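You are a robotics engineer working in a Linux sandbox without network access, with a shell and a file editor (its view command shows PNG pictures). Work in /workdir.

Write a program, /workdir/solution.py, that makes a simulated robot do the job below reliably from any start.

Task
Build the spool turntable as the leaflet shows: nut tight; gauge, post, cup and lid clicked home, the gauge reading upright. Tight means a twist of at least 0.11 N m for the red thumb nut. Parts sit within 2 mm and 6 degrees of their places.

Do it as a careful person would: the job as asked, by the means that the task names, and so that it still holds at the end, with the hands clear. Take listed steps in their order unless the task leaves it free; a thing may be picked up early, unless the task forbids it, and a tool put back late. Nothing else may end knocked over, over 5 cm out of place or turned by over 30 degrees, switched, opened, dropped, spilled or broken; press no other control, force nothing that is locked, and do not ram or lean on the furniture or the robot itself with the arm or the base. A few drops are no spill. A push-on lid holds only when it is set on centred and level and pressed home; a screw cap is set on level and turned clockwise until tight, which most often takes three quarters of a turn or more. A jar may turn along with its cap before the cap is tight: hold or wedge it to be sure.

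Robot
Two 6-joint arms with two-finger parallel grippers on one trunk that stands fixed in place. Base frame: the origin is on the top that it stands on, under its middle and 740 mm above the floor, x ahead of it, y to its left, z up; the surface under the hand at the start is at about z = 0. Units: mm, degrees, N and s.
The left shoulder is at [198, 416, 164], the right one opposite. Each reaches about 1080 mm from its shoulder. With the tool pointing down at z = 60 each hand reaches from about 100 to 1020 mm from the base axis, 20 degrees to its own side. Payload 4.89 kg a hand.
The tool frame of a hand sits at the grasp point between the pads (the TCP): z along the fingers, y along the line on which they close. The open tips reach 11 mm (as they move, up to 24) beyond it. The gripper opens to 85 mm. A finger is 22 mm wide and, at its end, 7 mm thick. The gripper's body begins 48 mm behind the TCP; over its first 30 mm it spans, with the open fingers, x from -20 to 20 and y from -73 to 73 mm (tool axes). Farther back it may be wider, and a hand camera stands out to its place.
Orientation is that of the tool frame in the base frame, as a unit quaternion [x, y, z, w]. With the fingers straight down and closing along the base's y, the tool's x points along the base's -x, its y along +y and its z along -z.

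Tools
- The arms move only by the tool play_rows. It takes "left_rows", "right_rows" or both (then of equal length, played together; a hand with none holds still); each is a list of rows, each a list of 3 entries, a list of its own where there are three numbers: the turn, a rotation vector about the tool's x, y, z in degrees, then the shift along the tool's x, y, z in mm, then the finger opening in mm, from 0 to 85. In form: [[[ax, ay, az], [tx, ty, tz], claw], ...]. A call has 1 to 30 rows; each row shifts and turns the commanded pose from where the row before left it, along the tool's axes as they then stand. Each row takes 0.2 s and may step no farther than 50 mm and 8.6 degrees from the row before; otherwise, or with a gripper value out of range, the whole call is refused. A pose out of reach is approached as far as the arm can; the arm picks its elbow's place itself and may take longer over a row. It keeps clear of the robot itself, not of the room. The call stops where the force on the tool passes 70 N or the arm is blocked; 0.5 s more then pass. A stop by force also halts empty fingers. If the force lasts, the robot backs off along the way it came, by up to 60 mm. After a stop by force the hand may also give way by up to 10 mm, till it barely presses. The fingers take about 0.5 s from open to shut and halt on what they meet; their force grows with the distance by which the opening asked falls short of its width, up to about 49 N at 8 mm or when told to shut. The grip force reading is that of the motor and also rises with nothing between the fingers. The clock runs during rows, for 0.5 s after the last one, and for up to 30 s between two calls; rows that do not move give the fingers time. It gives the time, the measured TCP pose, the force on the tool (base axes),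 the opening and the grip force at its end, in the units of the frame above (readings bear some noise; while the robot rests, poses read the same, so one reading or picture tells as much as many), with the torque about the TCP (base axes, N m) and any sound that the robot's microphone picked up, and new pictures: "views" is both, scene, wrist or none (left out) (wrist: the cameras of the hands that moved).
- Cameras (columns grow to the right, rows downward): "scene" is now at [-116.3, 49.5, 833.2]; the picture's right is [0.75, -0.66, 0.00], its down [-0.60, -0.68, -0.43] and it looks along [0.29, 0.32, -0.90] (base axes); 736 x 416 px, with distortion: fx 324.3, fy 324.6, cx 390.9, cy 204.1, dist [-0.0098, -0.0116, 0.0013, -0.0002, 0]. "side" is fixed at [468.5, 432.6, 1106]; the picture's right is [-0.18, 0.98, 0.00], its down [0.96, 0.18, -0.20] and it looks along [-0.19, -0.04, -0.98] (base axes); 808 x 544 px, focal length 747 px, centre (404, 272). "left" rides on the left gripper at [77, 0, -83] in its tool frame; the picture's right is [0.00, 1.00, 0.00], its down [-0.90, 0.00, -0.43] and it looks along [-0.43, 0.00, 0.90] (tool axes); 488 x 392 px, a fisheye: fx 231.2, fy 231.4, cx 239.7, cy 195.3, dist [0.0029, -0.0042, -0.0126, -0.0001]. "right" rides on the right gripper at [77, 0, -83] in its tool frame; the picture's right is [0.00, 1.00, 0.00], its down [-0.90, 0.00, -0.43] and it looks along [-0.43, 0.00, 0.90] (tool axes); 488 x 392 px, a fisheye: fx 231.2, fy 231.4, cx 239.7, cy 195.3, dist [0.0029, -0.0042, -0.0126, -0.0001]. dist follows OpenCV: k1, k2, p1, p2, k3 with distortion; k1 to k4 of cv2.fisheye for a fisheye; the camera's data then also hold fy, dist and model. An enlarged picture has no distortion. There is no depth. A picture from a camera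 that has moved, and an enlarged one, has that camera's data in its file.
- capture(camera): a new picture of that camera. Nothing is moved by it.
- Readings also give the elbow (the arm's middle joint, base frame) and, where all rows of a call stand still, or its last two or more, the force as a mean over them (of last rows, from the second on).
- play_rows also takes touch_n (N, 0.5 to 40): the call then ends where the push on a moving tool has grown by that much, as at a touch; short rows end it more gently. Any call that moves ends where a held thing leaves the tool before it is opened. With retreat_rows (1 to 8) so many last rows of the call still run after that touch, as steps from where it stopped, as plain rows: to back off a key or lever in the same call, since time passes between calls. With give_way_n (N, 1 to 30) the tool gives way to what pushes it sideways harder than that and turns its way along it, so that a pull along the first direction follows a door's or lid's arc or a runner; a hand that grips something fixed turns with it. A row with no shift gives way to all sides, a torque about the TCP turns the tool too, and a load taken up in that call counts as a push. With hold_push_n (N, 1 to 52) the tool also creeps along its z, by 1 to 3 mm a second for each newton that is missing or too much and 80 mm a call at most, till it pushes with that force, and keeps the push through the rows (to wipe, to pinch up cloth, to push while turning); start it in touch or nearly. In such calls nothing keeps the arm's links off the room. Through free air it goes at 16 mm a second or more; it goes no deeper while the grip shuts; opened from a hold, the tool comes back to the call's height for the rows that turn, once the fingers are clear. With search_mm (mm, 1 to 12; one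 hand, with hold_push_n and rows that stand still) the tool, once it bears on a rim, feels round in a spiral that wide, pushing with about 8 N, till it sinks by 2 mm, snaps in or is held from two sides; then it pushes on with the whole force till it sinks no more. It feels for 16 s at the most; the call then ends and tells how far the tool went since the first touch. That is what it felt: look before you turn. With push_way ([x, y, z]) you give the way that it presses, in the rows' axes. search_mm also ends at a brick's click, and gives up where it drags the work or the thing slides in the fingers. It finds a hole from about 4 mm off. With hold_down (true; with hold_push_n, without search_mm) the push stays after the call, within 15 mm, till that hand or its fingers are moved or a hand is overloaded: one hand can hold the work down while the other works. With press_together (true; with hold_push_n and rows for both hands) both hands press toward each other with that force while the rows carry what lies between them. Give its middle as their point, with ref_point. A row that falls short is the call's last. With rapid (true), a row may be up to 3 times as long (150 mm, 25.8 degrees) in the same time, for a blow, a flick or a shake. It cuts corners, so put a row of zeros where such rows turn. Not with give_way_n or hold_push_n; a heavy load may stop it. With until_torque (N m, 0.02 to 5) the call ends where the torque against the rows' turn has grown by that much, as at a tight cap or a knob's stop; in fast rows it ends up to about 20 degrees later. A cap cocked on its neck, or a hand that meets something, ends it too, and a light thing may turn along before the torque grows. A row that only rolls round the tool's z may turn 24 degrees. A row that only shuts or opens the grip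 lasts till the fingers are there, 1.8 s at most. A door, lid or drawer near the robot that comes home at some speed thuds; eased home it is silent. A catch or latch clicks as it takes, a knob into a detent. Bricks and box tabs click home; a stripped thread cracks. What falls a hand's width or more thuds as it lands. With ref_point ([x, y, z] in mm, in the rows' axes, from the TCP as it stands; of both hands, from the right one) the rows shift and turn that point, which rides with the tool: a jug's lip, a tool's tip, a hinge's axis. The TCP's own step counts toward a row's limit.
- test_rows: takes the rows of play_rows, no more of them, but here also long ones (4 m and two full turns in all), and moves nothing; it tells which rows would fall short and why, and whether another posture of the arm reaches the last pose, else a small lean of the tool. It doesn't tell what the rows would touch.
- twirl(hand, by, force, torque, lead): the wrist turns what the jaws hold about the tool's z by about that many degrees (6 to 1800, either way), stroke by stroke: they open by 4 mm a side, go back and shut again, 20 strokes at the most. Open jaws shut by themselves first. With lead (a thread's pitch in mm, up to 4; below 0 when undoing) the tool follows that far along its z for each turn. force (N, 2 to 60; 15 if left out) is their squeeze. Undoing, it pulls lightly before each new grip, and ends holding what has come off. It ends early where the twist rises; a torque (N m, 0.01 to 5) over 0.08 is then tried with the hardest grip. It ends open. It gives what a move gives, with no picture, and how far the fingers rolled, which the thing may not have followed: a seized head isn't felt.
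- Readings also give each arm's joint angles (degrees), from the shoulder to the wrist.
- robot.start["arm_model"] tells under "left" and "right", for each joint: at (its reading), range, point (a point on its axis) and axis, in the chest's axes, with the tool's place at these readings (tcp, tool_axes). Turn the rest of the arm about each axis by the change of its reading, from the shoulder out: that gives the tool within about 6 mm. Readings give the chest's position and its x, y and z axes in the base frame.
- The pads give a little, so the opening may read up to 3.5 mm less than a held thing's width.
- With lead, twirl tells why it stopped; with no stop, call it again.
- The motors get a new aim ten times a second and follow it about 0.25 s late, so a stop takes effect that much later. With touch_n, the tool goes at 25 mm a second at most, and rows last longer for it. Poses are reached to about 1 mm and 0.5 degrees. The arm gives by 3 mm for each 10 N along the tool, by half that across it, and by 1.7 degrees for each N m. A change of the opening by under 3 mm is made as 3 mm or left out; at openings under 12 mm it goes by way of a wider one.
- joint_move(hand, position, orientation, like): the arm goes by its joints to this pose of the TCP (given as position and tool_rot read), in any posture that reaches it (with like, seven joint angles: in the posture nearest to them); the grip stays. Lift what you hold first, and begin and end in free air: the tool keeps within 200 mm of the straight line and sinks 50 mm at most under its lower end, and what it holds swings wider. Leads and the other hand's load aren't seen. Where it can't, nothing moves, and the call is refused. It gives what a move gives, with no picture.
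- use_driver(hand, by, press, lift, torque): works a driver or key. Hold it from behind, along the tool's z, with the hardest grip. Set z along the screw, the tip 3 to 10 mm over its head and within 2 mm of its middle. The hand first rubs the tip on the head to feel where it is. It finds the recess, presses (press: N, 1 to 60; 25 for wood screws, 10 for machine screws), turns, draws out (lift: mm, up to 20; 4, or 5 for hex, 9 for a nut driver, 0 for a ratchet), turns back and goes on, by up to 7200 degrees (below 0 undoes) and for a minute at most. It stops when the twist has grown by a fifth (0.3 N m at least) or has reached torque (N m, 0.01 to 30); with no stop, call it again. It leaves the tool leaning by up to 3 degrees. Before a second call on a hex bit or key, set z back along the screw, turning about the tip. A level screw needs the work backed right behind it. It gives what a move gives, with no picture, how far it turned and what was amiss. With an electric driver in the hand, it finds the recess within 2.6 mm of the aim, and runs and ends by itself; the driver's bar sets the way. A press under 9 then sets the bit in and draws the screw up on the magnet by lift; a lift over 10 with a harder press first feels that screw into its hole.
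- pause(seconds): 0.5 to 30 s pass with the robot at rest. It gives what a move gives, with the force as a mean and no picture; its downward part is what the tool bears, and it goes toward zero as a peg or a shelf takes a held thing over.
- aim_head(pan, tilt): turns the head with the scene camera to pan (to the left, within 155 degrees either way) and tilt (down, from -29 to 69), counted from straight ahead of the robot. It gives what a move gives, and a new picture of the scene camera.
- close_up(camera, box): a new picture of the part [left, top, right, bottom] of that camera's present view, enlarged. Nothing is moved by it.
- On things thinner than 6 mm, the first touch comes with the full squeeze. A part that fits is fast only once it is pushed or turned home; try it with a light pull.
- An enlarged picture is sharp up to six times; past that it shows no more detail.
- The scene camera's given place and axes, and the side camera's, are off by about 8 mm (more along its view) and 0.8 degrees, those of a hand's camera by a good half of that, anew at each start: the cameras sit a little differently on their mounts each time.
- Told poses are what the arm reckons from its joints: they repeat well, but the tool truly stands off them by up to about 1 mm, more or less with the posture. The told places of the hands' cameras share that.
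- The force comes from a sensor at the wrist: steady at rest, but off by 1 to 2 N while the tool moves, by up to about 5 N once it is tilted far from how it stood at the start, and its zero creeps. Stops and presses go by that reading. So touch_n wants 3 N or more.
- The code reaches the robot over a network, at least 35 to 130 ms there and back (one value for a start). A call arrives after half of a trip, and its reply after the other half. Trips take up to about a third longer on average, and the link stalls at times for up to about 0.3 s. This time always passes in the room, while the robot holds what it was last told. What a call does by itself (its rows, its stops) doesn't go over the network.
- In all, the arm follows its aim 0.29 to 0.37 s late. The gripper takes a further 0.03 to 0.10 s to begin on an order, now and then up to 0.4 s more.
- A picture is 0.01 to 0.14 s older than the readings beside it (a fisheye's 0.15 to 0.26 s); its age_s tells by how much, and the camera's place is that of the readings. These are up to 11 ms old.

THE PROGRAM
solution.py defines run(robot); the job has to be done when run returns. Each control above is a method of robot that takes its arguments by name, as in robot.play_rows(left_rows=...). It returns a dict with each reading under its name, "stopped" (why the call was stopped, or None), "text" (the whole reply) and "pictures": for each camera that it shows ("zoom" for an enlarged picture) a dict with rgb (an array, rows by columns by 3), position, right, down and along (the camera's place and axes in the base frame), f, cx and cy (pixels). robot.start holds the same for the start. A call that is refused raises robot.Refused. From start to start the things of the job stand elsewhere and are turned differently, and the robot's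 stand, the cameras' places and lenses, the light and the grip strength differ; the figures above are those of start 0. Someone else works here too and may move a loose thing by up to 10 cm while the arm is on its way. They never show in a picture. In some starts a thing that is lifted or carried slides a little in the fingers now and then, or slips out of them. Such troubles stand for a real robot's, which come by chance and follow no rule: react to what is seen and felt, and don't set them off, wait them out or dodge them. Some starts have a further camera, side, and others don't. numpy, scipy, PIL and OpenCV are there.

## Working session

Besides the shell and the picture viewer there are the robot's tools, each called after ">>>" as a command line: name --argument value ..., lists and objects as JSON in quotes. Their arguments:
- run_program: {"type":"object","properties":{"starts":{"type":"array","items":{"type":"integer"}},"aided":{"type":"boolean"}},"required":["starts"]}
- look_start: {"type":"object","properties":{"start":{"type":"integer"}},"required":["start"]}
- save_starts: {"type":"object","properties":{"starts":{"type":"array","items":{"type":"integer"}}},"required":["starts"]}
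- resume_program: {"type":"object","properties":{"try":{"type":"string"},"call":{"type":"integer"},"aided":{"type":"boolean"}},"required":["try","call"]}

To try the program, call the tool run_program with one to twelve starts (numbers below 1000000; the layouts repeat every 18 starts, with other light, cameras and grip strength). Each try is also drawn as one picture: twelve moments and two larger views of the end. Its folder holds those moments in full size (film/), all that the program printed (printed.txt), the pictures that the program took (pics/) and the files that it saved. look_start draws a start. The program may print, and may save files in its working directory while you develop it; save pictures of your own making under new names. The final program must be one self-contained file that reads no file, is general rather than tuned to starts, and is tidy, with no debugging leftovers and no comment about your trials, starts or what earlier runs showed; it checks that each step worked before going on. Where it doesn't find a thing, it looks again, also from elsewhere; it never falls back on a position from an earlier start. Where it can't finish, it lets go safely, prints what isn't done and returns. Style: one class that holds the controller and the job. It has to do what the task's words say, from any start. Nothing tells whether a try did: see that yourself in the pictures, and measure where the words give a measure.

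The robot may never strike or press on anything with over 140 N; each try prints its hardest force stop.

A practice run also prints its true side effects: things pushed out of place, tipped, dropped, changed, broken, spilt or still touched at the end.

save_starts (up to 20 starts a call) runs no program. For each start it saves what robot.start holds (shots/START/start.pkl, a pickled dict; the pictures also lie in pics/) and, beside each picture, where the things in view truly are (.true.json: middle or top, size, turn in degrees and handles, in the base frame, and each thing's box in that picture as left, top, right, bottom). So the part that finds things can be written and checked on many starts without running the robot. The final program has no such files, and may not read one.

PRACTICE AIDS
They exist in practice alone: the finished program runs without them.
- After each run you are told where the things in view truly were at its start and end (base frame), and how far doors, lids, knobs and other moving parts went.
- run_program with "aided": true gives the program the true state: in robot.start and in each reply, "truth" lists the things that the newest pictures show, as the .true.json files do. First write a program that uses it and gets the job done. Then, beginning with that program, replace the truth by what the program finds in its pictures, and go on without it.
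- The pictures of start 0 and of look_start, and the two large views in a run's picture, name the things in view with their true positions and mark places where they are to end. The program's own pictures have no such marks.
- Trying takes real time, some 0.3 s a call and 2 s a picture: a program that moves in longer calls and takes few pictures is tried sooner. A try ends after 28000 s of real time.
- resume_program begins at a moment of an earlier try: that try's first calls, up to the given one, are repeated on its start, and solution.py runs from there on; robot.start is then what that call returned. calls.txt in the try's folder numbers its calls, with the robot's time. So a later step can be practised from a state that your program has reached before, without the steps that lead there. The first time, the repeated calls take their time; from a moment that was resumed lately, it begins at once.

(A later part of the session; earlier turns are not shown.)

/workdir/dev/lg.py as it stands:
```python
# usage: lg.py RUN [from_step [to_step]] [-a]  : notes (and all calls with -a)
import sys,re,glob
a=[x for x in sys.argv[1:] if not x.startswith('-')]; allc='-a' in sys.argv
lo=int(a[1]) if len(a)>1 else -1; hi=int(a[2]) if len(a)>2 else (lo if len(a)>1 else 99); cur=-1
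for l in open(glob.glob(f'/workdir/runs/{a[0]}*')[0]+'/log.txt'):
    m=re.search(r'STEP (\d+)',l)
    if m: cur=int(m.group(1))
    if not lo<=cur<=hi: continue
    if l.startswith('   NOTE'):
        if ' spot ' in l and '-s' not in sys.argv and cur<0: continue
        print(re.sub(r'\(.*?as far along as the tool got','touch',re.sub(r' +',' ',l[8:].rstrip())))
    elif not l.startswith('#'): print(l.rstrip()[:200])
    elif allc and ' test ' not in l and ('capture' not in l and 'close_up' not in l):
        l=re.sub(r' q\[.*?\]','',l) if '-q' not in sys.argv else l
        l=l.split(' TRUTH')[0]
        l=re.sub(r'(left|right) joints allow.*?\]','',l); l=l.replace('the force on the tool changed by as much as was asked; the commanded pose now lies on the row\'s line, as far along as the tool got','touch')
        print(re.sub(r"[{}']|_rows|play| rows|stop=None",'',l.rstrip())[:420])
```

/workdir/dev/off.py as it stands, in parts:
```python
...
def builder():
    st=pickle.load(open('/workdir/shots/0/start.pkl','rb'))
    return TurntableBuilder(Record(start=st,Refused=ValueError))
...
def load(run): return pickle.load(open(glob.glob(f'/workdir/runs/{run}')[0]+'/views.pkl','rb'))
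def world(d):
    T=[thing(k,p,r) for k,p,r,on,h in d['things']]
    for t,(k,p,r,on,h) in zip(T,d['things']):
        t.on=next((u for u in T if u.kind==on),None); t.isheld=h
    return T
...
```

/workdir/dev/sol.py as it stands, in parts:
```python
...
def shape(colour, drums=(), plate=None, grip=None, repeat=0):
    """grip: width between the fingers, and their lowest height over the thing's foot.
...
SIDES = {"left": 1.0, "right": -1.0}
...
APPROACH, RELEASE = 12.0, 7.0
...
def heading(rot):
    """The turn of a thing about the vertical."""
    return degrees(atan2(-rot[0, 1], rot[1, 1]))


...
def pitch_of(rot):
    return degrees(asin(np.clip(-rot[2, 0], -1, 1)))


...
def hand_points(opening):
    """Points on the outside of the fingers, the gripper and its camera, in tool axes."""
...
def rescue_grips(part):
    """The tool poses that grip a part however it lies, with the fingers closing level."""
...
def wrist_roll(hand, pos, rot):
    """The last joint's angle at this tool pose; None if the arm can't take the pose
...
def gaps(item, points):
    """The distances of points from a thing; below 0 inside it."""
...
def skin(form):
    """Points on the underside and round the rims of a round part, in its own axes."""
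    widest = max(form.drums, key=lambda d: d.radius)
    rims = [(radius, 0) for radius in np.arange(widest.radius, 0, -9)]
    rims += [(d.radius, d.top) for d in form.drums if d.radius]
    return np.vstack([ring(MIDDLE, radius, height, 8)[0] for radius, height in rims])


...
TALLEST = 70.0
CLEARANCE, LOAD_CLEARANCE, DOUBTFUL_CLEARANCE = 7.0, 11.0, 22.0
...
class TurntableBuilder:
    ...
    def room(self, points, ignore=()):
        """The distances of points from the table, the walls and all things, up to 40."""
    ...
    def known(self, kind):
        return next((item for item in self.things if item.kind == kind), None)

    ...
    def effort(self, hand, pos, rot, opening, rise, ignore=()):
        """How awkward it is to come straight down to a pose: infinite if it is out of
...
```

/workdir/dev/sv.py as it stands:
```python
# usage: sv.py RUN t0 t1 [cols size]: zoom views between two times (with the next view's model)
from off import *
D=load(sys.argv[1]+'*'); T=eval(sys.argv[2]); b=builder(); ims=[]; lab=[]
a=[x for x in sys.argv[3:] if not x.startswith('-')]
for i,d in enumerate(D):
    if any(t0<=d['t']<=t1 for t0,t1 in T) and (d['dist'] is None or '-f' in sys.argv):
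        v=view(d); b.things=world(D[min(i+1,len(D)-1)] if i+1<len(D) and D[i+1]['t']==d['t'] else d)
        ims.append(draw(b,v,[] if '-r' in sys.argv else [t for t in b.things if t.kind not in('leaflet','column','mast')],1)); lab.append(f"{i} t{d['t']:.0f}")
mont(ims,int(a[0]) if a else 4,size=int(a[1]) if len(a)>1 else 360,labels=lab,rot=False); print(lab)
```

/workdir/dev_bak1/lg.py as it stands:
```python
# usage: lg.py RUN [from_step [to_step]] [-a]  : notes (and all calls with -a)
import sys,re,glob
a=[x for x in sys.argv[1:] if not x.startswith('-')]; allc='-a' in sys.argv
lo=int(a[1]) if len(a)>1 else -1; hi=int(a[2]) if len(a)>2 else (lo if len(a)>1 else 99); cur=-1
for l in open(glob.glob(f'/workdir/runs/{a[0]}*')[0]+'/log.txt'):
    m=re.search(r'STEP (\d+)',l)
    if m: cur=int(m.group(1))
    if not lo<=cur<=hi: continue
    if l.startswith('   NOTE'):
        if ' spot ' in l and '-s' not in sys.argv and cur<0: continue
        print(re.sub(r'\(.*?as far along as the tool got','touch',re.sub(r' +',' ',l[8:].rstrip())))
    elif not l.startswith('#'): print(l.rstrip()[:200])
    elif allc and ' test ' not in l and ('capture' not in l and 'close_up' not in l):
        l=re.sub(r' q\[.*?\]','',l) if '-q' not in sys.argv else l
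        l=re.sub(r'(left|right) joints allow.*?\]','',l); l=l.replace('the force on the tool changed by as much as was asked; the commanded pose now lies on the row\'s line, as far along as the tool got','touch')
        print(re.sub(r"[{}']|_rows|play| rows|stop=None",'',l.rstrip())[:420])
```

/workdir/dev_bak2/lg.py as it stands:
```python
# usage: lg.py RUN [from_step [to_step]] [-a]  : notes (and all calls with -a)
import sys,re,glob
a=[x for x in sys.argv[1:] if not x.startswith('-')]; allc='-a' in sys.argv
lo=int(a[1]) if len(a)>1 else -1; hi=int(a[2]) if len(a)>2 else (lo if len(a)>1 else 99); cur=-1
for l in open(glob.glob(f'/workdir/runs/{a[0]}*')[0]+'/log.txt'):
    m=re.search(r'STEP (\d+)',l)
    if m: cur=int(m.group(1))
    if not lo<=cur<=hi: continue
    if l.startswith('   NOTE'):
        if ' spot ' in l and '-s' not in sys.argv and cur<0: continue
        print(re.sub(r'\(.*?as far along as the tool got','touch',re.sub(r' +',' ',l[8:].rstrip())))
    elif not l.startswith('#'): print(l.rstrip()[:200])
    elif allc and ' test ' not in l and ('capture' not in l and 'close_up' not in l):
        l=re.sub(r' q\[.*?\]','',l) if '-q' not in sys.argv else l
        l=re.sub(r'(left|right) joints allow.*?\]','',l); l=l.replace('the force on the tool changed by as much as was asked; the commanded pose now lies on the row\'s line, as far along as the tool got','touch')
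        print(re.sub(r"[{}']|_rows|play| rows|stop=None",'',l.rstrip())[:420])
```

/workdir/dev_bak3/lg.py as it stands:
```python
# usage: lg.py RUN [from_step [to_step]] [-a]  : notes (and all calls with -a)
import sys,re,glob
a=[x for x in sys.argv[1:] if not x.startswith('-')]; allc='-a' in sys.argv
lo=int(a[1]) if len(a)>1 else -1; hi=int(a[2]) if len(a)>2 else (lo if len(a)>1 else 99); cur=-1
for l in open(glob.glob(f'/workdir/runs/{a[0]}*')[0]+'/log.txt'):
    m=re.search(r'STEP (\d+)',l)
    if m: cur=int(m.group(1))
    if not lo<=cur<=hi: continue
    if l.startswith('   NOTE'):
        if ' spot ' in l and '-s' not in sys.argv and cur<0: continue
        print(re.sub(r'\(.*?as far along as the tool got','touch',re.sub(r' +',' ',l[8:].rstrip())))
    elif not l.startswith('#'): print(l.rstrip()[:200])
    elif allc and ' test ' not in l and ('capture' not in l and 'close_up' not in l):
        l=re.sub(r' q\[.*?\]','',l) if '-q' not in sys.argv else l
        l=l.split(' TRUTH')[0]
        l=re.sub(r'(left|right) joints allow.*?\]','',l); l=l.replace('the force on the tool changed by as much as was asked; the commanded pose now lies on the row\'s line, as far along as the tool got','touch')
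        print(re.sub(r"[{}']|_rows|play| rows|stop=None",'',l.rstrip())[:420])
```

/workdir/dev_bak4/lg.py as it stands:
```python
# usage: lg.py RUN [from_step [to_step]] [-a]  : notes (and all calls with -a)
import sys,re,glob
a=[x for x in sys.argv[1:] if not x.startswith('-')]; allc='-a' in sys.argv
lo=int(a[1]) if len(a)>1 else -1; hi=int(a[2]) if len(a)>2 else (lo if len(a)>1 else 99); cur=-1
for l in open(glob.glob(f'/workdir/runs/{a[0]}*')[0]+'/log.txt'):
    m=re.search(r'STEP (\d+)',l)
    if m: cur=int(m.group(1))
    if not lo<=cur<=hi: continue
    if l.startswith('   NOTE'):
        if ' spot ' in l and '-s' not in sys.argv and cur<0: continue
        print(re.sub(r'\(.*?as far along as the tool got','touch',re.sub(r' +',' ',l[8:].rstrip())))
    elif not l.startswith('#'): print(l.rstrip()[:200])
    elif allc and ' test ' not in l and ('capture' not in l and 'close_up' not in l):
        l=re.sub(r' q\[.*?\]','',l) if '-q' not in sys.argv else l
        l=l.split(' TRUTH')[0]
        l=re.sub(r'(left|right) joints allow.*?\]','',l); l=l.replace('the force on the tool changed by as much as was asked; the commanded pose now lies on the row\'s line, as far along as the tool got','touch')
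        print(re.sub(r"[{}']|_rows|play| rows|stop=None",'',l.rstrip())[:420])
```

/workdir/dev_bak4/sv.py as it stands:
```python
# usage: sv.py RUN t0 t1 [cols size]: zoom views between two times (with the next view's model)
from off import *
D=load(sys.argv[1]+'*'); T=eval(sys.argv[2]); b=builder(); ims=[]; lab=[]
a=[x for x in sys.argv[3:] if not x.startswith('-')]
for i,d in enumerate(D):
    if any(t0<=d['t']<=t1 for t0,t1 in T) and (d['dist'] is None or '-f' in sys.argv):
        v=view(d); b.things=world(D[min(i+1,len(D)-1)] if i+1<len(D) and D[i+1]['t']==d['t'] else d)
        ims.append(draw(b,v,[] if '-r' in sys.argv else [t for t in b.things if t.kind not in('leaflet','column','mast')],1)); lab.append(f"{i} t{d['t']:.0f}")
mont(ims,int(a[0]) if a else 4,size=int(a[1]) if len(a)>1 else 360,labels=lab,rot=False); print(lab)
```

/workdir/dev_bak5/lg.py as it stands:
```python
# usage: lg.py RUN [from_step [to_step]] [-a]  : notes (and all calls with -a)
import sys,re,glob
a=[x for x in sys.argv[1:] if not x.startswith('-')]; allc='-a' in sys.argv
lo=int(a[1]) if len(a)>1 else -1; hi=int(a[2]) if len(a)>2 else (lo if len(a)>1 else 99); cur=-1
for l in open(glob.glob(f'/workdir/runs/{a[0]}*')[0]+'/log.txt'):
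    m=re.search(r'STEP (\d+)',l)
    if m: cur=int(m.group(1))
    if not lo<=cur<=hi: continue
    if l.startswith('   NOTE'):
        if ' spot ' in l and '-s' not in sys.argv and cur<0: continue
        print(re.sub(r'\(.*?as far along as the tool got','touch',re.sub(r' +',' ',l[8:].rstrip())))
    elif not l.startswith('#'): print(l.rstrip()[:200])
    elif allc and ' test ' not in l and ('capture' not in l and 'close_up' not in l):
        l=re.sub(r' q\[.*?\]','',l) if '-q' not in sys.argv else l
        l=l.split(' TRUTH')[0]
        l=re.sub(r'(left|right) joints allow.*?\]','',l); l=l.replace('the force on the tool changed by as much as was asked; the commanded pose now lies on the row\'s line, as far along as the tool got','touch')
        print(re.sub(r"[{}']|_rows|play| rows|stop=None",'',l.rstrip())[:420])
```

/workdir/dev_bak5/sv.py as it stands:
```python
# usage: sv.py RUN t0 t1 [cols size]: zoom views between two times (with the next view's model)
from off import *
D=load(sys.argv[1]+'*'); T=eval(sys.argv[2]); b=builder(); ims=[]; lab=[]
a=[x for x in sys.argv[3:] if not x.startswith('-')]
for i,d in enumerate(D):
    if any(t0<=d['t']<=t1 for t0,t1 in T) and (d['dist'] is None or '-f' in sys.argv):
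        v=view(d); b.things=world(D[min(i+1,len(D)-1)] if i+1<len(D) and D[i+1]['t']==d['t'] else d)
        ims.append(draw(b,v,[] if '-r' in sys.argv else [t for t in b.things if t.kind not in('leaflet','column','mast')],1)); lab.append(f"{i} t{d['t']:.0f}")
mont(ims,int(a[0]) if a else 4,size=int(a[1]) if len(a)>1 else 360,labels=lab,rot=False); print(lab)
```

>>> run_program --starts '[120,122,123,124,125,126,127,128]' --aided true

```text
start 120: the program ran to its end; ended at 2053 s after 935 calls; force stops 0; side effects: none; picture: runs/041_start120/film.png
truly, at the start (base frame, mm): turntable base middle [249.0, 432.0, 31.0], turned -69.0 degrees; race disc middle [156.0, 640.0, 7.0], turned -72.0 degrees; ball cage middle [146.0, 778.0, 7.0], turned -101.0 degrees; spool platter middle [97.0, 222.0, 10.0], turned -86.0 degrees; sample spool middle [367.0, 107.0, 22.0], turned -79.0 degrees; steel ball middle [272.0, 717.0, 13.0], turned -90.0 degrees; steel ball middle [271.0, 671.0, 13.0], turned -90.0 degrees; steel ball middle [271.0, 625.0, 13.0], turned -90.0 degrees; steel ball middle [318.0, 717.0, 13.0], turned -90.0 degrees; steel ball middle [317.0, 671.0, 13.0], turned -90.0 degrees; steel ball middle [317.0, 625.0, 13.0], turned -90.0 degrees; felt plug middle [265.0, 197.0, 9.0], turned -112.0 degrees; desiccant pod middle [258.0, 818.0, 20.0], turned -85.0 degrees; desiccant pod middle [386.0, 763.0, 20.0], turned -67.0 degrees; red thumb nut middle [86.0, 120.0, 7.0], turned -102.0 degrees; wiper post middle [234.0, 272.0, 24.0], turned -85.0 degrees
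truly, at the end (base frame, mm): turntable base middle [279.0, 409.0, 31.0], turned -69.0 degrees; race disc middle [271.0, 432.0, 19.0], turned -138.0 degrees; ball cage middle [270.0, 432.0, 22.0], turned 171.0 degrees; spool platter middle [270.0, 433.0, 40.0], turned -170.0 degrees; sample spool middle [367.0, 107.0, 22.0], turned -79.0 degrees; steel ball middle [234.0, 438.0, 23.0], turned -166.0 degrees; steel ball middle [293.0, 460.0, 23.0], turned -117.0 degrees; steel ball middle [284.0, 399.0, 23.0], turned 147.0 degrees; steel ball middle [247.0, 403.0, 23.0], turned 18.0 degrees; steel ball middle [257.0, 467.0, 23.0], turned -72.0 degrees; felt plug middle [265.0, 197.0, 9.0], turned -112.0 degrees; desiccant pod middle [294.0, 512.0, 32.0], turned -94.0 degrees; desiccant pod middle [200.0, 477.0, 32.0], turned -20.0 degrees; red thumb nut middle [270.0, 433.0, 58.0], turned 157.0 degrees; wiper post middle [369.0, 299.0, 8.0], turned -161.0 degrees; wiper cup middle [211.0, 207.0, 11.0], turned -103.0 degrees
Stopped: no way to grip the post.
Not mounted: post, cup, felt, lid, spool.
troubles: ['1628s no way to grip the post', '1678s no way to grip the post', '1728s no way to grip the post', '1779s no way to grip the post', '1830s no way to grip the post', '1881s no way to grip the post', '1927s no way to grip the post', '1976s no way to grip the post', '2027s no way to grip the post', '2027s no way to grip the post'] cpu 417
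dropped at steps [0, 2, 3, 10, 13]

start 122: the program ran to its end; ended at 2588 s after 1274 calls; force stops 0; side effects: none; picture: runs/041_start122/film.png
truly, at the start (base frame, mm): turntable base middle [242.0, 417.0, 31.0], turned -90.0 degrees; race disc middle [85.0, 593.0, 7.0], turned -79.0 degrees; ball cage middle [129.0, 770.0, 7.0], turned -74.0 degrees; spool platter middle [80.0, 228.0, 10.0], turned -100.0 degrees; sample spool middle [363.0, 102.0, 22.0], turned -107.0 degrees; steel ball middle [296.0, 699.0, 13.0], turned -95.0 degrees; steel ball middle [292.0, 653.0, 13.0], turned -95.0 degrees; steel ball middle [288.0, 607.0, 13.0], turned -95.0 degrees; steel ball middle [342.0, 695.0, 13.0], turned -95.0 degrees; steel ball middle [338.0, 649.0, 13.0], turned -95.0 degrees; steel ball middle [334.0, 603.0, 13.0], turned -95.0 degrees; felt plug middle [223.0, 165.0, 9.0], turned -85.0 degrees; desiccant pod middle [250.0, 814.0, 20.0], turned -106.0 degrees; desiccant pod middle [220.0, 694.0, 20.0], turned -94.0 degrees; red thumb nut middle [191.0, 81.0, 7.0], turned -66.0 degrees; wiper post middle [226.0, 243.0, 24.0], turned -122.0 degrees
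truly, at the end (base frame, mm): turntable base middle [262.0, 411.0, 31.0], turned -92.0 degrees; race disc middle [263.0, 436.0, 19.0], turned -157.0 degrees; ball cage middle [264.0, 436.0, 22.0], turned -151.0 degrees; spool platter middle [263.0, 436.0, 40.0], turned 171.0 degrees; sample spool middle [263.0, 435.0, 58.0], turned -129.0 degrees; steel ball middle [234.0, 454.0, 23.0], turned 164.0 degrees; steel ball middle [296.0, 455.0, 23.0], turned -151.0 degrees; steel ball middle [263.0, 400.0, 23.0], turned 145.0 degrees; steel ball middle [233.0, 418.0, 23.0], turned -111.0 degrees; steel ball middle [264.0, 472.0, 23.0], turned -98.0 degrees; steel ball middle [296.0, 417.0, 23.0], turned 179.0 degrees; felt plug middle [301.0, 329.0, 72.0], turned -59.0 degrees; desiccant pod middle [315.0, 499.0, 32.0], turned -123.0 degrees; desiccant pod middle [216.0, 504.0, 32.0], turned 109.0 degrees; red thumb nut middle [263.0, 436.0, 58.0], turned -122.0 degrees; wiper post middle [301.0, 329.0, 36.0], turned -146.0 degrees
troubles: ['190s the pod has slid in the fingers', '797s the ball is not on its site', '1158s the ball is not on its site', '1956s the cup is not where it was'] cpu 439
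dropped at steps [2, 6, 7, 11, 13, 14, 15, 17]

start 123: the program ran to its end; ended at 2259 s after 1101 calls; force stops 0; side effects: none; picture: runs/041_start123/film.png
truly, at the start (base frame, mm): turntable base middle [295.0, 429.0, 31.0], turned -103.0 degrees; race disc middle [218.0, 659.0, 7.0], turned -98.0 degrees; ball cage middle [245.0, 808.0, 7.0], turned -53.0 degrees; spool platter middle [287.0, 227.0, 10.0], turned -83.0 degrees; sample spool middle [430.0, 108.0, 22.0], turned -107.0 degrees; steel ball middle [381.0, 702.0, 13.0], turned -79.0 degrees; steel ball middle [390.0, 656.0, 13.0], turned -79.0 degrees; steel ball middle [399.0, 611.0, 13.0], turned -79.0 degrees; steel ball middle [426.0, 710.0, 13.0], turned -79.0 degrees; steel ball middle [435.0, 665.0, 13.0], turned -79.0 degrees; steel ball middle [444.0, 620.0, 13.0], turned -79.0 degrees; felt plug middle [424.0, 200.0, 9.0], turned -80.0 degrees; desiccant pod middle [390.0, 802.0, 20.0], turned -78.0 degrees; desiccant pod middle [456.0, 817.0, 20.0], turned -73.0 degrees; red thumb nut middle [161.0, 268.0, 7.0], turned -55.0 degrees; wiper post middle [434.0, 370.0, 24.0], turned -116.0 degrees
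truly, at the end (base frame, mm): turntable base middle [295.0, 415.0, 31.0], turned -103.0 degrees; race disc middle [301.0, 440.0, 19.0], turned -142.0 degrees; ball cage middle [301.0, 440.0, 22.0], turned -103.0 degrees; spool platter middle [301.0, 440.0, 40.0], turned 68.0 degrees; sample spool middle [300.0, 439.0, 58.0], turned -150.0 degrees; steel ball middle [275.0, 464.0, 23.0], turned -169.0 degrees; steel ball middle [337.0, 451.0, 23.0], turned -107.0 degrees; steel ball middle [293.0, 404.0, 23.0], turned -175.0 degrees; steel ball middle [267.0, 429.0, 23.0], turned -139.0 degrees; steel ball middle [309.0, 476.0, 23.0], turned 127.0 degrees; steel ball middle [328.0, 415.0, 23.0], turned -133.0 degrees; felt plug middle [318.0, 328.0, 72.0], turned 180.0 degrees; desiccant pod middle [267.0, 515.0, 32.0], turned -75.0 degrees; desiccant pod middle [364.0, 493.0, 32.0], turned 109.0 degrees; red thumb nut middle [301.0, 440.0, 58.0], turned 174.0 degrees; wiper post middle [318.0, 328.0, 36.0], turned -114.0 degrees
troubles: ['2063s the felt is not between the fingers'] cpu 333
dropped at steps [0, 1, 2, 5, 6, 8, 11, 12, 14, 15]

start 124: the program ran to its end; ended at 2507 s after 1144 calls; force stops 0; side effects: none; picture: runs/041_start124/film.png
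truly, at the start (base frame, mm): turntable base middle [243.0, 418.0, 31.0], turned -82.0 degrees; race disc middle [66.0, 595.0, 7.0], turned -121.0 degrees; ball cage middle [88.0, 755.0, 7.0], turned -80.0 degrees; spool platter middle [183.0, 224.0, 10.0], turned -94.0 degrees; sample spool middle [419.0, 111.0, 22.0], turned -90.0 degrees; steel ball middle [289.0, 691.0, 13.0], turned -74.0 degrees; steel ball middle [302.0, 647.0, 13.0], turned -74.0 degrees; steel ball middle [315.0, 603.0, 13.0], turned -74.0 degrees; steel ball middle [334.0, 704.0, 13.0], turned -74.0 degrees; steel ball middle [346.0, 660.0, 13.0], turned -74.0 degrees; steel ball middle [359.0, 616.0, 13.0], turned -74.0 degrees; felt plug middle [302.0, 189.0, 9.0], turned -57.0 degrees; desiccant pod middle [288.0, 798.0, 20.0], turned -110.0 degrees; desiccant pod middle [467.0, 688.0, 20.0], turned -115.0 degrees; red thumb nut middle [3.0, 174.0, 7.0], turned -71.0 degrees; wiper post middle [316.0, 259.0, 24.0], turned -60.0 degrees
truly, at the end (base frame, mm): turntable base middle [272.0, 409.0, 31.0], turned -86.0 degrees; race disc middle [270.0, 435.0, 19.0], turned 170.0 degrees; ball cage middle [271.0, 435.0, 22.0], turned 154.0 degrees; spool platter middle [270.0, 434.0, 40.0], turned -179.0 degrees; sample spool middle [419.0, 111.0, 22.0], turned -90.0 degrees; steel ball middle [237.0, 451.0, 23.0], turned -160.0 degrees; steel ball middle [300.0, 455.0, 23.0], turned -101.0 degrees; steel ball middle [273.0, 399.0, 23.0], turned 169.0 degrees; steel ball middle [241.0, 415.0, 23.0], turned -94.0 degrees; steel ball middle [268.0, 472.0, 23.0], turned 81.0 degrees; steel ball middle [303.0, 419.0, 23.0], turned -7.0 degrees; felt plug middle [302.0, 189.0, 9.0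], turned -57.0 degrees; desiccant pod middle [315.0, 504.0, 32.0], turned 176.0 degrees; desiccant pod middle [215.0, 496.0, 32.0], turned 10.0 degrees; red thumb nut middle [270.0, 434.0, 58.0], turned -149.0 degrees; wiper post middle [341.0, 292.0, 8.0], turned -48.0 degrees
Stopped: no way to grip the post.
Not mounted: post, cup, felt, lid, spool.
troubles: ['1183s the cage slipped out of the fingers', '2032s no way to grip the post', '2086s no way to grip the post', '2142s no way to grip the post', '2195s no way to grip the post', '2250s no way to grip the post', '2306s no way to grip the post', '2362s no way to grip the post', '2419s no way to grip the post', '2476s no way to grip the post', '2476s no way to grip the post'] cpu 497
dropped at steps [0, 1, 3, 4, 6, 8, 13]

start 125: the program ran to its end; ended at 2238 s after 1114 calls; force stops 0; side effects: none; picture: runs/041_start125/film.png
truly, at the start (base frame, mm): turntable base middle [311.0, 438.0, 31.0], turned -102.0 degrees; race disc middle [275.0, 630.0, 7.0], turned -90.0 degrees; ball cage middle [139.0, 654.0, 7.0], turned -72.0 degrees; spool platter middle [291.0, 222.0, 10.0], turned -85.0 degrees; sample spool middle [520.0, 126.0, 22.0], turned -93.0 degrees; steel ball middle [372.0, 716.0, 13.0], turned -86.0 degrees; steel ball middle [375.0, 670.0, 13.0], turned -86.0 degrees; steel ball middle [378.0, 624.0, 13.0], turned -86.0 degrees; steel ball middle [417.0, 719.0, 13.0], turned -86.0 degrees; steel ball middle [421.0, 673.0, 13.0], turned -86.0 degrees; steel ball middle [424.0, 627.0, 13.0], turned -86.0 degrees; felt plug middle [466.0, 257.0, 9.0], turned -108.0 degrees; desiccant pod middle [273.0, 727.0, 20.0], turned -119.0 degrees; desiccant pod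 middle [326.0, 839.0, 20.0], turned -118.0 degrees; red thumb nut middle [229.0, 131.0, 7.0], turned -62.0 degrees; wiper post middle [432.0, 365.0, 24.0], turned -75.0 degrees
truly, at the end (base frame, mm): turntable base middle [305.0, 414.0, 31.0], turned -102.0 degrees; race disc middle [310.0, 439.0, 19.0], turned -137.0 degrees; ball cage middle [310.0, 439.0, 22.0], turned -162.0 degrees; spool platter middle [310.0, 439.0, 40.0], turned -172.0 degrees; sample spool middle [310.0, 439.0, 58.0], turned -161.0 degrees; steel ball middle [283.0, 463.0, 23.0], turned 174.0 degrees; steel ball middle [344.0, 450.0, 23.0], turned -115.0 degrees; steel ball middle [303.0, 403.0, 23.0], turned -72.0 degrees; steel ball middle [276.0, 428.0, 23.0], turned -115.0 degrees; steel ball middle [318.0, 475.0, 23.0], turned -69.0 degrees; steel ball middle [336.0, 415.0, 23.0], turned 4.0 degrees; felt plug middle [329.0, 328.0, 72.0], turned -90.0 degrees; desiccant pod middle [275.0, 514.0, 32.0], turned -125.0 degrees; desiccant pod middle [372.0, 494.0, 32.0], turned -148.0 degrees; red thumb nut middle [310.0, 439.0, 58.0], turned -142.0 degrees; wiper post middle [329.0, 327.0, 36.0], turned -8.0 degrees
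troubles: ['171s the pod is not where it was', '2108s the spool has slid in the fingers'] cpu 354
dropped at steps [1, 3, 4, 9, 13, 14, 16, 17]

start 126: the program ran to its end; ended at 1759 s after 843 calls; force stops 0; side effects: none; picture: runs/041_start126/film.png
truly, at the start (base frame, mm): turntable base middle [312.0, 419.0, 31.0], turned -98.0 degrees; race disc middle [270.0, 618.0, 7.0], turned -88.0 degrees; ball cage middle [221.0, 767.0, 7.0], turned -84.0 degrees; spool platter middle [191.0, 222.0, 10.0], turned -85.0 degrees; sample spool middle [484.0, 95.0, 22.0], turned -75.0 degrees; steel ball middle [375.0, 704.0, 13.0], turned -79.0 degrees; steel ball middle [384.0, 658.0, 13.0], turned -79.0 degrees; steel ball middle [393.0, 613.0, 13.0], turned -79.0 degrees; steel ball middle [421.0, 712.0, 13.0], turned -79.0 degrees; steel ball middle [429.0, 667.0, 13.0], turned -79.0 degrees; steel ball middle [438.0, 622.0, 13.0], turned -79.0 degrees; felt plug middle [382.0, 150.0, 9.0], turned -109.0 degrees; desiccant pod middle [310.0, 719.0, 20.0], turned -82.0 degrees; desiccant pod middle [458.0, 822.0, 20.0], turned -83.0 degrees; red thumb nut middle [280.0, 80.0, 7.0], turned -100.0 degrees; wiper post middle [379.0, 221.0, 24.0], turned -108.0 degrees
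truly, at the end (base frame, mm): turntable base middle [313.0, 411.0, 31.0], turned -98.0 degrees; race disc middle [317.0, 436.0, 19.0], turned -126.0 degrees; ball cage middle [317.0, 436.0, 22.0], turned -156.0 degrees; spool platter middle [317.0, 436.0, 40.0], turned -169.0 degrees; sample spool middle [317.0, 437.0, 58.0], turned -140.0 degrees; steel ball middle [288.0, 458.0, 23.0], turned -170.0 degrees; steel ball middle [350.0, 452.0, 23.0], turned -110.0 degrees; steel ball middle [313.0, 399.0, 23.0], turned -49.0 degrees; steel ball middle [285.0, 422.0, 23.0], turned -125.0 degrees; steel ball middle [322.0, 473.0, 23.0], turned 147.0 degrees; steel ball middle [346.0, 416.0, 23.0], turned 44.0 degrees; felt plug middle [344.0, 326.0, 72.0], turned -87.0 degrees; desiccant pod middle [277.0, 509.0, 32.0], turned -106.0 degrees; desiccant pod middle [376.0, 494.0, 32.0], turned 109.0 degrees; red thumb nut middle [317.0, 436.0, 58.0], turned -168.0 degrees; wiper post middle [344.0, 326.0, 36.0], turned -101.0 degrees
troubles: [] cpu 215
dropped at steps [1, 6, 14, 16, 17]

start 127: the program ran to its end; ended at 1082 s after 605 calls; force stops 0; side effects: none; picture: runs/041_start127/film.png
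truly, at the start (base frame, mm): turntable base middle [258.0, 436.0, 31.0], turned -102.0 degrees; race disc middle [188.0, 628.0, 7.0], turned -89.0 degrees; ball cage middle [173.0, 758.0, 7.0], turned -72.0 degrees; spool platter middle [143.0, 231.0, 10.0], turned -92.0 degrees; sample spool middle [463.0, 147.0, 22.0], turned -107.0 degrees; steel ball middle [282.0, 711.0, 13.0], turned -92.0 degrees; steel ball middle [280.0, 666.0, 13.0], turned -92.0 degrees; steel ball middle [278.0, 620.0, 13.0], turned -92.0 degrees; steel ball middle [328.0, 710.0, 13.0], turned -92.0 degrees; steel ball middle [326.0, 664.0, 13.0], turned -92.0 degrees; steel ball middle [324.0, 618.0, 13.0], turned -92.0 degrees; felt plug middle [357.0, 237.0, 9.0], turned -76.0 degrees; desiccant pod middle [281.0, 774.0, 20.0], turned -85.0 degrees; desiccant pod middle [454.0, 779.0, 20.0], turned -120.0 degrees; red thumb nut middle [73.0, 134.0, 7.0], turned -69.0 degrees; wiper post middle [305.0, 271.0, 24.0], turned -79.0 degrees
truly, at the end (base frame, mm): turntable base middle [258.0, 436.0, 31.0], turned -102.0 degrees; race disc middle [263.0, 460.0, 19.0], turned -134.0 degrees; ball cage middle [263.0, 461.0, 22.0], turned -162.0 degrees; spool platter middle [143.0, 231.0, 10.0], turned -92.0 degrees; sample spool middle [463.0, 147.0, 22.0], turned -107.0 degrees; steel ball middle [282.0, 711.0, 13.0], turned -92.0 degrees; steel ball middle [280.0, 665.0, 13.0], turned -92.0 degrees; steel ball middle [256.0, 423.0, 23.0], turned -116.0 degrees; steel ball middle [328.0, 710.0, 13.0], turned -92.0 degrees; steel ball middle [326.0, 664.0, 13.0], turned -92.0 degrees; steel ball middle [357.0, 524.0, 8.0], turned -55.0 degrees; felt plug middle [357.0, 237.0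, 9.0], turned -76.0 degrees; desiccant pod middle [228.0, 536.0, 32.0], turned -127.0 degrees; desiccant pod middle [326.0, 514.0, 32.0], turned -61.0 degrees; red thumb nut middle [73.0, 134.0, 7.0], turned -69.0 degrees; wiper post middle [305.0, 271.0, 24.0], turned -79.0 degrees
Stopped: the ball is not where it was.
Not mounted: ball, ball, ball, ball, ball, platter, nut, post, cup, felt, lid, spool.
troubles: ['767s the ball is not where it was', '803s the ball is not where it was', '839s the ball is not where it was', '877s the ball is not where it was', '913s the ball is not where it was', '949s the ball is not where it was', '987s the ball is not where it was', '1022s the ball is not where it was', '1060s the ball is not where it was', '1060s the ball is not where it was'] cpu 162
dropped at steps [1, 3, 6]

start 128: the program ran to its end; ended at 717 s after 338 calls; force stops 0; side effects: none; picture: runs/041_start128/film.png
truly, at the start (base frame, mm): turntable base middle [252.0, 443.0, 31.0], turned -81.0 degrees; race disc middle [100.0, 644.0, 7.0], turned -107.0 degrees; ball cage middle [149.0, 802.0, 7.0], turned -58.0 degrees; spool platter middle [60.0, 285.0, 10.0], turned -114.0 degrees; sample spool middle [420.0, 126.0, 22.0], turned -116.0 degrees; steel ball middle [291.0, 716.0, 13.0], turned -97.0 degrees; steel ball middle [286.0, 670.0, 13.0], turned -97.0 degrees; steel ball middle [280.0, 625.0, 13.0], turned -97.0 degrees; steel ball middle [337.0, 711.0, 13.0], turned -97.0 degrees; steel ball middle [331.0, 665.0, 13.0], turned -97.0 degrees; steel ball middle [326.0, 619.0, 13.0], turned -97.0 degrees; felt plug middle [342.0, 293.0, 9.0], turned -77.0 degrees; desiccant pod middle [222.0, 686.0, 20.0],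 turned -72.0 degrees; desiccant pod middle [262.0, 836.0, 20.0], turned -91.0 degrees; red thumb nut middle [160.0, 149.0, 7.0], turned -92.0 degrees; wiper post middle [216.0, 247.0, 24.0], turned -85.0 degrees
truly, at the end (base frame, mm): turntable base middle [278.0, 427.0, 31.0], turned -84.0 degrees; race disc middle [100.0, 644.0, 7.0], turned -107.0 degrees; ball cage middle [149.0, 802.0, 7.0], turned -58.0 degrees; spool platter middle [60.0, 285.0, 10.0], turned -114.0 degrees; sample spool middle [420.0, 126.0, 22.0], turned -116.0 degrees; steel ball middle [291.0, 716.0, 13.0], turned -97.0 degrees; steel ball middle [286.0, 670.0, 13.0], turned -97.0 degrees; steel ball middle [280.0, 625.0, 13.0], turned -97.0 degrees; steel ball middle [337.0, 711.0, 13.0], turned -97.0 degrees; steel ball middle [331.0, 665.0, 13.0], turned -97.0 degrees; steel ball middle [326.0, 620.0, 13.0], turned -96.0 degrees; felt plug middle [342.0, 293.0, 9.0], turned -77.0 degrees; desiccant pod middle [218.0, 511.0, 32.0], turned -153.0 degrees; desiccant pod middle [363.0, 585.0, 13.0], turned -14.0 degrees; red thumb nut middle [160.0, 149.0, 7.0], turned -92.0 degrees; wiper post middle [216.0, 247.0, 24.0], turned -85.0 degrees
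Stopped: no way to grip the pod.
Not mounted: pod, gauge, race, cage, ball, ball, ball, ball, ball, ball, platter, nut, post, cup, felt, lid, spool.
troubles: ['447s no way to grip the pod', '476s no way to grip the pod', '506s no way to grip the pod', '537s no way to grip the pod', '567s no way to grip the pod', '598s no way to grip the pod', '628s no way to grip the pod', '658s no way to grip the pod', '689s no way to grip the pod', '689s no way to grip the pod'] cpu 196
dropped at steps [0, 1]
```

```bash
cd /workdir/dev && python3 lg.py 041_start120 13 13 | grep -v stranger | cut -c1-190 | head -24; echo; python3 lg.py 041_start124 13 13 | grep -v stranger | cut -c1-190 | head -20; echo;  python3 lg.py 041_start128 1 1 | grep -v stranger | cut -c1-190 | head -22; echo; python3 lg.py 041_start127 6 6 | cut -c1-190 | head -36
```

```text
#748 1562s STEP 13 post
#748 1562s plan post (60, 0) 4.12
#751 1568s sight post 0.85 True [0.16 0.23 0. ] -0.0
#755 1575s grip post 15.5 42.6 [ 0.6 -1.1 1.1] [-0.23 -0.23 -0.19]
#756 1575s sight post 0.62 True [0.17 0.03 0. ] -0.0
#757 1575s marks 289 0.84
#759 1584s TROUBLE the post slipped INJECTED 0.85
 at mount_next:1956 > insert:1747 > take_aim:1731 > travel:857 > glide:2108 RuntimeError
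#765 1593s base 0.64 [-0.14 -0.63 -0.01] [279.16 409.03 0. ] -69.02
#768 1599s outlook right -40
#774 1608s made out post 0.26 [369.84 342.33 27.25] [-0.31 0.75 0.58] [(0.26, 50), (0.25, 120), (0.23, 150), (0.21, 70), (0.19, 120)]
#780 1628s made out post 0.72 [361.06 320.92 7.72] [ 0.33 -0.94 0. ] [(0.72, 90), (0.38, 80), (0.37, 140), (0.37, 80), (0.34, 150)]
#780 1628s TROUBLE no way to grip the post
 at mount_next:1941 > recover:1916 > take_up:1887 LookupError
#787 1647s base 0.65 [1.36 0.02 0.13] [277.92 408.46 0. ] -68.98
#790 1652s outlook right -40
#796 1662s made out post 0.76 [360.98 320.88 7.71] [ 0.33 -0.94 0. ] [(0.76, 90), (0.53, 90), (0.49, 90), (0.44, 110), (0.42, 150)]
#802 1678s made out post 0.73 [360.87 320.65 8.28] [ 0.33 -0.94 -0. ] [(0.73, 90), (0.4, 160), (0.39, 170), (0.34, 80), (0.24, 170)]
#802 1678s TROUBLE no way to grip the post
 at mount_next:1941 > recover:1916 > take_up:1887 LookupError
#805 1696s base 0.66 [-0.11 -0.2 -0.01] [278.11 408.34 0. ] -69.04
#808 1700s outlook right -40
#814 1710s made out post 0.75 [360.94 320.77 8.07] [ 0.33 -0.94 0. ] [(0.75, 90), (0.52, 90), (0.43, 80), (0.42, 110), (0.37, 150)]
#820 1728s made out post 0.74 [360.75 320.76 8.51] [ 0.33 -0.94 -0. ] [(0.74, 90), (0.4, 160), (0.25, 140), (0.24, 170), (0.23, 100)]

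#932 1970s STEP 13 post
#932 1970s plan post (60, 0) 4.05
#935 1976s sight post 0.8 True [-0.65 1.13 0. ] -0.0
#939 1983s grip post 16.0 40.0 [ 0.4 -1. 1.1] [-0.41 -0.1 -0.03]
#940 1983s sight post 0.56 True [-0.22 -0.11 0. ] -0.0
#941 1983s marks 444 0.81
#943 1993s TROUBLE the post slipped INJECTED 0.89
 at mount_next:1956 > insert:1747 > take_aim:1731 > travel:857 > glide:2108 RuntimeError
#949 2001s base 0.63 [ 0.54 -0.2 0.05] [270.77 408.87 0. ] -85.35
#952 2004s outlook right -40
#958 2013s made out post 0.28 [315.69 349.38 56.01] [ 0.42 0.05 -0.9 ] [(0.28, 150), (0.21, 90), (0.2, 90), (0.19, 90), (0.18, 170)]
#964 2032s made out post 0.6 [357.62 307.9 8.26] [-0.74 -0.67 -0.01] [(0.6, 90), (0.51, 90), (0.37, 100), (0.31, 150), (0.26, 160)]
#964 2032s TROUBLE no way to grip the post
 at mount_next:1941 > recover:1916 > take_up:1887 LookupError
#970 2051s base 0.63 [-0.19 0.04 -0.02] [270.92 408.99 0. ] -85.37
#973 2056s outlook right -40
#979 2066s made out post 0.61 [357.68 307.75 8.39] [-0.74 -0.67 -0.01] [(0.61, 90), (0.6, 90), (0.41, 90), (0.4, 90), (0.24, 20)]
#985 2086s made out post 0.59 [357.66 307.83 8.42] [-0.74 -0.67 -0.01] [(0.59, 90), (0.58, 90), (0.48, 90), (0.29, 160), (0.24, 20)]
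#985 2086s TROUBLE no way to grip the post
 at mount_next:1941 > recover:1916 > take_up:1887 LookupError

#168 337s STEP 1 pod
#168 337s plan pod (75, 0) 4.07
#172 346s sight pod 0.57 True [0.5 1.11 0. ] -0.0
#176 353s grip pod 25.2 47.1 [0.4 0.4 0.1] [ 0.53 -0.29 0.04]
#177 353s sight pod 0.44 True [0.38 0.02 0. ] -0.0
#178 353s marks 642 0.79
#181 363s TROUBLE the pod slipped INJECTED 0.95
 at mount_next:1956 > insert:1747 > take_aim:1731 > travel:857 > glide:2108 RuntimeError
#187 372s base 0.41 [ 0.29 -0.31 0.08] [277.55 426.23 0. ] -83.61
#190 377s outlook left -40
#196 387s made out pod 0.11 [357.19 569.01 23.9 ] [ 0.08 -0.99 -0.12] [(0.11, 100), (0.1, 30), (0.09, 50), (0.04, 100), (0.04, 90)]
#196 387s turned over
#222 411s made out pod 0.22 [233.33 504.42 13.88] [-0.4 0.19 0.9 ] [(0.22, 30), (0.12, 10), (0.08, 10), (0.06, 90), (0.05, 120)]
#228 427s made out pod 0.69 [221.4 513.27 11.84] [-0.08 -0.04 1. ] [(0.69, 10), (0.67, 0), (0.65, 0), (0.61, 0), (0.58, 0)]
#234 447s made out pod 0.56 [367.4 604.27 13.2 ] [-0.23 -0.97 -0. ] [(0.56, 90), (0.55, 90), (0.54, 90), (0.52, 90), (0.31, 30)]
#234 447s turned over
#234 447s TROUBLE no way to grip the pod
 at mount_next:1941 > recover:1916 > take_up:1887 LookupError
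#237 462s base 0.4 [ 0.04 -0.03 0.01] [277.51 426.2 0. ] -83.58
#240 467s outlook left -40
#246 476s made out pod 0.57 [367.49 604.18 13.66] [-0.23 -0.97 -0. ] [(0.57, 90), (0.56, 90), (0.55, 90), (0.33, 30), (0.23, 10)]
#246 476s turned over

#349 673s STEP 6 ball
#349 673s plan ball (60, 0) 5.89
#352 680s sight ball 0.6 True [-0.4 -0.54 0. ] -0.0
#356 687s grip ball 15.8 47.7 [ 0.1 -0.2 0. ] [ 0.12 -0.06 0.63]
#358 697s TROUBLE the ball slipped INJECTED 0.56
 at mount_next:1956 > insert:1747 > take_aim:1731 > travel:857 > glide:2108 RuntimeError
#364 706s base 0.65 [-0.1 -0.32 -0.03] [256.96 435.31 0. ] -101.77
#367 711s outlook left -40
#367 711s stranger [251.94 448.15 37.5 ] 3.23
#367 711s stranger [265.94 422.15 29. ] 2.5
#367 711s stranger [351.94 528.15 8. ] 1.79
#367 711s stranger [253.94 414.15 29. ] 0.82
#367 711s stranger [361.94 518.15 8. ] 0.68
#367 711s stranger [243.94 486.15 29. ] 0.61
#367 711s stranger [379.94 608.15 8. ] 0.56
#367 711s stranger [375.94 684.15 8. ] 0.49
#367 711s stranger [301.94 474.15 23. ] 0.3
#367 711s stranger [379.94 670.15 8. ] 0.29
#373 721s made out ball 0.29 [353.45 506.34 0. ] [array([0.96]), array([0.95])]
#379 732s stranger [253.94 436.65 29. ] 0.34
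#379 732s made out ball 0.14 [250.44 441.01 21. ] [array([0.93]), array([0.66])]
#385 743s stranger [264.44 418.15 29. ] 0.4
#385 743s made out ball 0.15 [258.72 419.45 15. ] [array([2.16]), array([1.6])]
#391 754s stranger [357.94 524.65 8. ] 3.01
#391 754s made out ball 0.75 [357.47 523.79 0. ] [array([1.85]), array([3.18])]
#391 754s plan ball (15, 0) 12.88
#394 760s base 0.66 [-0.13 0.04 -0.03] [257.09 435.36 0. ] -101.81
#396 760s placed 0.69 True [-0.65 1.34 0.1 ] 0.0
#397 760s placed True 0.7 [2.5]
#397 760s plan ball (15, 0) 13.54
#400 767s sight ball 0.0 False [0. 0. 0.] -0.0
#400 767s TROUBLE the ball is not where it was
 at mount_next:1955 > pick:1707 LookupError
#406 776s base 0.66 [-0.26 0.14 -0.07] [257.35 435.52 0. ] -101.84
#409 780s outlook left -40
#409 780s stranger [249.47 441.79 29. ] 5.48
```

```bash
cd /workdir/dev && cat > tu_t.py <<'EOF'
# usage: tu_t.py RUN time kind : rescue grips for the part as known at the first view after that time
from off import *
D=load(sys.argv[1]+'*'); t=float(sys.argv[2]); kind=sys.argv[3]
d=next(d for d in D if d['t']>t); b=builder(); b.things=world(d); b.walls[0]=b.known('leaflet').pos[0]+130
part=[x for x in b.things if x.kind==kind and x.on is None][-1]
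print(part.pos,part.rot[:,2],b.walls)
for x in b.things:
    g=gaps(x,skin(part.shape)@part.rot.T+part.pos).min()
    if x is not part and g<70: print('  near',x.kind,round(g,1),x.pos)
opening=part.shape.grip[0]+APPROACH; n=0; R=[]
for hand,(pos,rot) in product(SIDES,rescue_grips(part)):
    e=b.effort(hand,pos,rot,opening,TALLEST,[part]); reach=wrist_roll(hand,pos,rot) is not None
    P=hand_points(opening); room=b.room(P@rot.T+pos,[part])-CLEARANCE*(P[:,2]<-32)
    R.append((hand,round(heading(rot)),round(pitch_of(rot)),reach,round(room.min(),1),P[room.argmin()].round(),round(e,1)))
for r in sorted(R,key=lambda r:-r[4]-100*r[3])[:10]: print(r)
EOF
python3 tu_t.py 041_start120 1630 post; python3 tu_t.py 041_start124 2035 post; python3 tu_t.py 041_start128 448 pod; python3 sv.py 041_start127 "[(750,768)]" 3 420 -f
```

```text
[361.06 320.92   7.72] [ 0.33 -0.94  0.  ] [ 588.41 1020.  ]
  near leaflet 12.2 [458.41 496.54 131.12]
  near base 1.4 [279.16 409.03   0.  ]
  near gauge 60.2 [272.76 325.18  12.  ]
('left', -71, 25, True, np.float64(-5.9), array([-21.,  70., -48.]), inf)
('right', -71, 25, True, np.float64(-5.9), array([-21.,  70., -48.]), inf)
('left', -71, 25, True, np.float64(-6.3), array([-21.,  70., -48.]), inf)
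('right', -71, 25, True, np.float64(-6.3), array([-21.,  70., -48.]), inf)
('right', -71, 30, True, np.float64(-6.5), array([-21.,  70., -48.]), inf)
('right', -71, 30, True, np.float64(-6.7), array([ 99., -22., -61.]), inf)
('left', -71, 25, True, np.float64(-6.8), array([-21.,  70., -48.]), inf)
('right', -71, 25, True, np.float64(-6.8), array([-21.,  70., -48.]), inf)
('right', 109, -30, True, np.float64(-7.7), array([ 21., -74., -48.]), inf)
('left', -71, 20, True, np.float64(-7.8), array([-21.,  70., -48.]), inf)
[357.62 307.9    8.26] [-0.74 -0.67 -0.01] [ 611.31 1020.  ]
  near leaflet 47.9 [481.31 405.55 131.12]
  near base 3.6 [270.77 408.87   0.  ]
  near cup 4.6 [361.51 282.4    0.  ]
('left', -138, 0, True, np.float64(-6.7), array([ 6., 21., 16.]), inf)
('left', 42, 0, True, np.float64(-6.7), array([-11., -14.,  16.]), inf)
('right', -138, 0, True, np.float64(-6.7), array([ 6., 21., 16.]), inf)
('right', 42, 0, True, np.float64(-6.7), array([-11., -14.,  16.]), inf)
('left', -138, 5, True, np.float64(-7.1), array([ 6., 21., 16.]), inf)
('left', 42, -5, True, np.float64(-7.1), array([ -6., -21.,  16.]), inf)
('right', -138, 5, True, np.float64(-7.1), array([ 6., 21., 16.]), inf)
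('right', 42, -5, True, np.float64(-7.1), array([ -6., -21.,  16.]), inf)
('left', -138, -10, True, np.float64(-7.3), array([ 0., 21., 16.]), inf)
('left', 42, 10, True, np.float64(-7.3), array([  0., -21.,  16.]), inf)
[358.03 565.39  13.03] [0.23 0.97 0.  ] [ 576.72 1020.  ]
  near leaflet 1.6 [446.72 466.29 131.12]
  near tray 12.0 [304.14 660.58   0.  ]
  near ball 51.0 [327.03 658.24   5.  ]
  near ball 25.8 [322.35 612.48   5.  ]
  near base 31.0 [277.55 426.23   0.  ]
('left', -104, -25, True, np.float64(-13.5), array([-21.,  70., -48.]), inf)
('left', -104, -25, True, np.float64(-13.9), array([-21.,  70., -48.]), inf)
('left', -104, -25, True, np.float64(-14.5), array([-21.,  70., -48.]), inf)
('left', -104, -20, True, np.float64(-14.5), array([ 21.,  70., -48.]), inf)
('left', -104, -20, True, np.float64(-14.9), array([ 21.,  70., -48.]), inf)
('left', -104, -20, True, np.float64(-15.4), array([ 21.,  70., -48.]), inf)
('left', -104, -25, True, np.float64(-15.6), array([-21.,  70., -48.]), inf)
('left', -104, -15, True, np.float64(-16.2), array([ 21.,  70., -48.]), inf)
('left', -104, -20, True, np.float64(-16.6), array([ 21.,  70., -48.]), inf)
('left', -104, -15, True, np.float64(-16.6), array([ 21.,  70., -48.]), inf)
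['112 t754', '113 t760', '114 t760', '115 t760', '116 t760', '117 t767']
```

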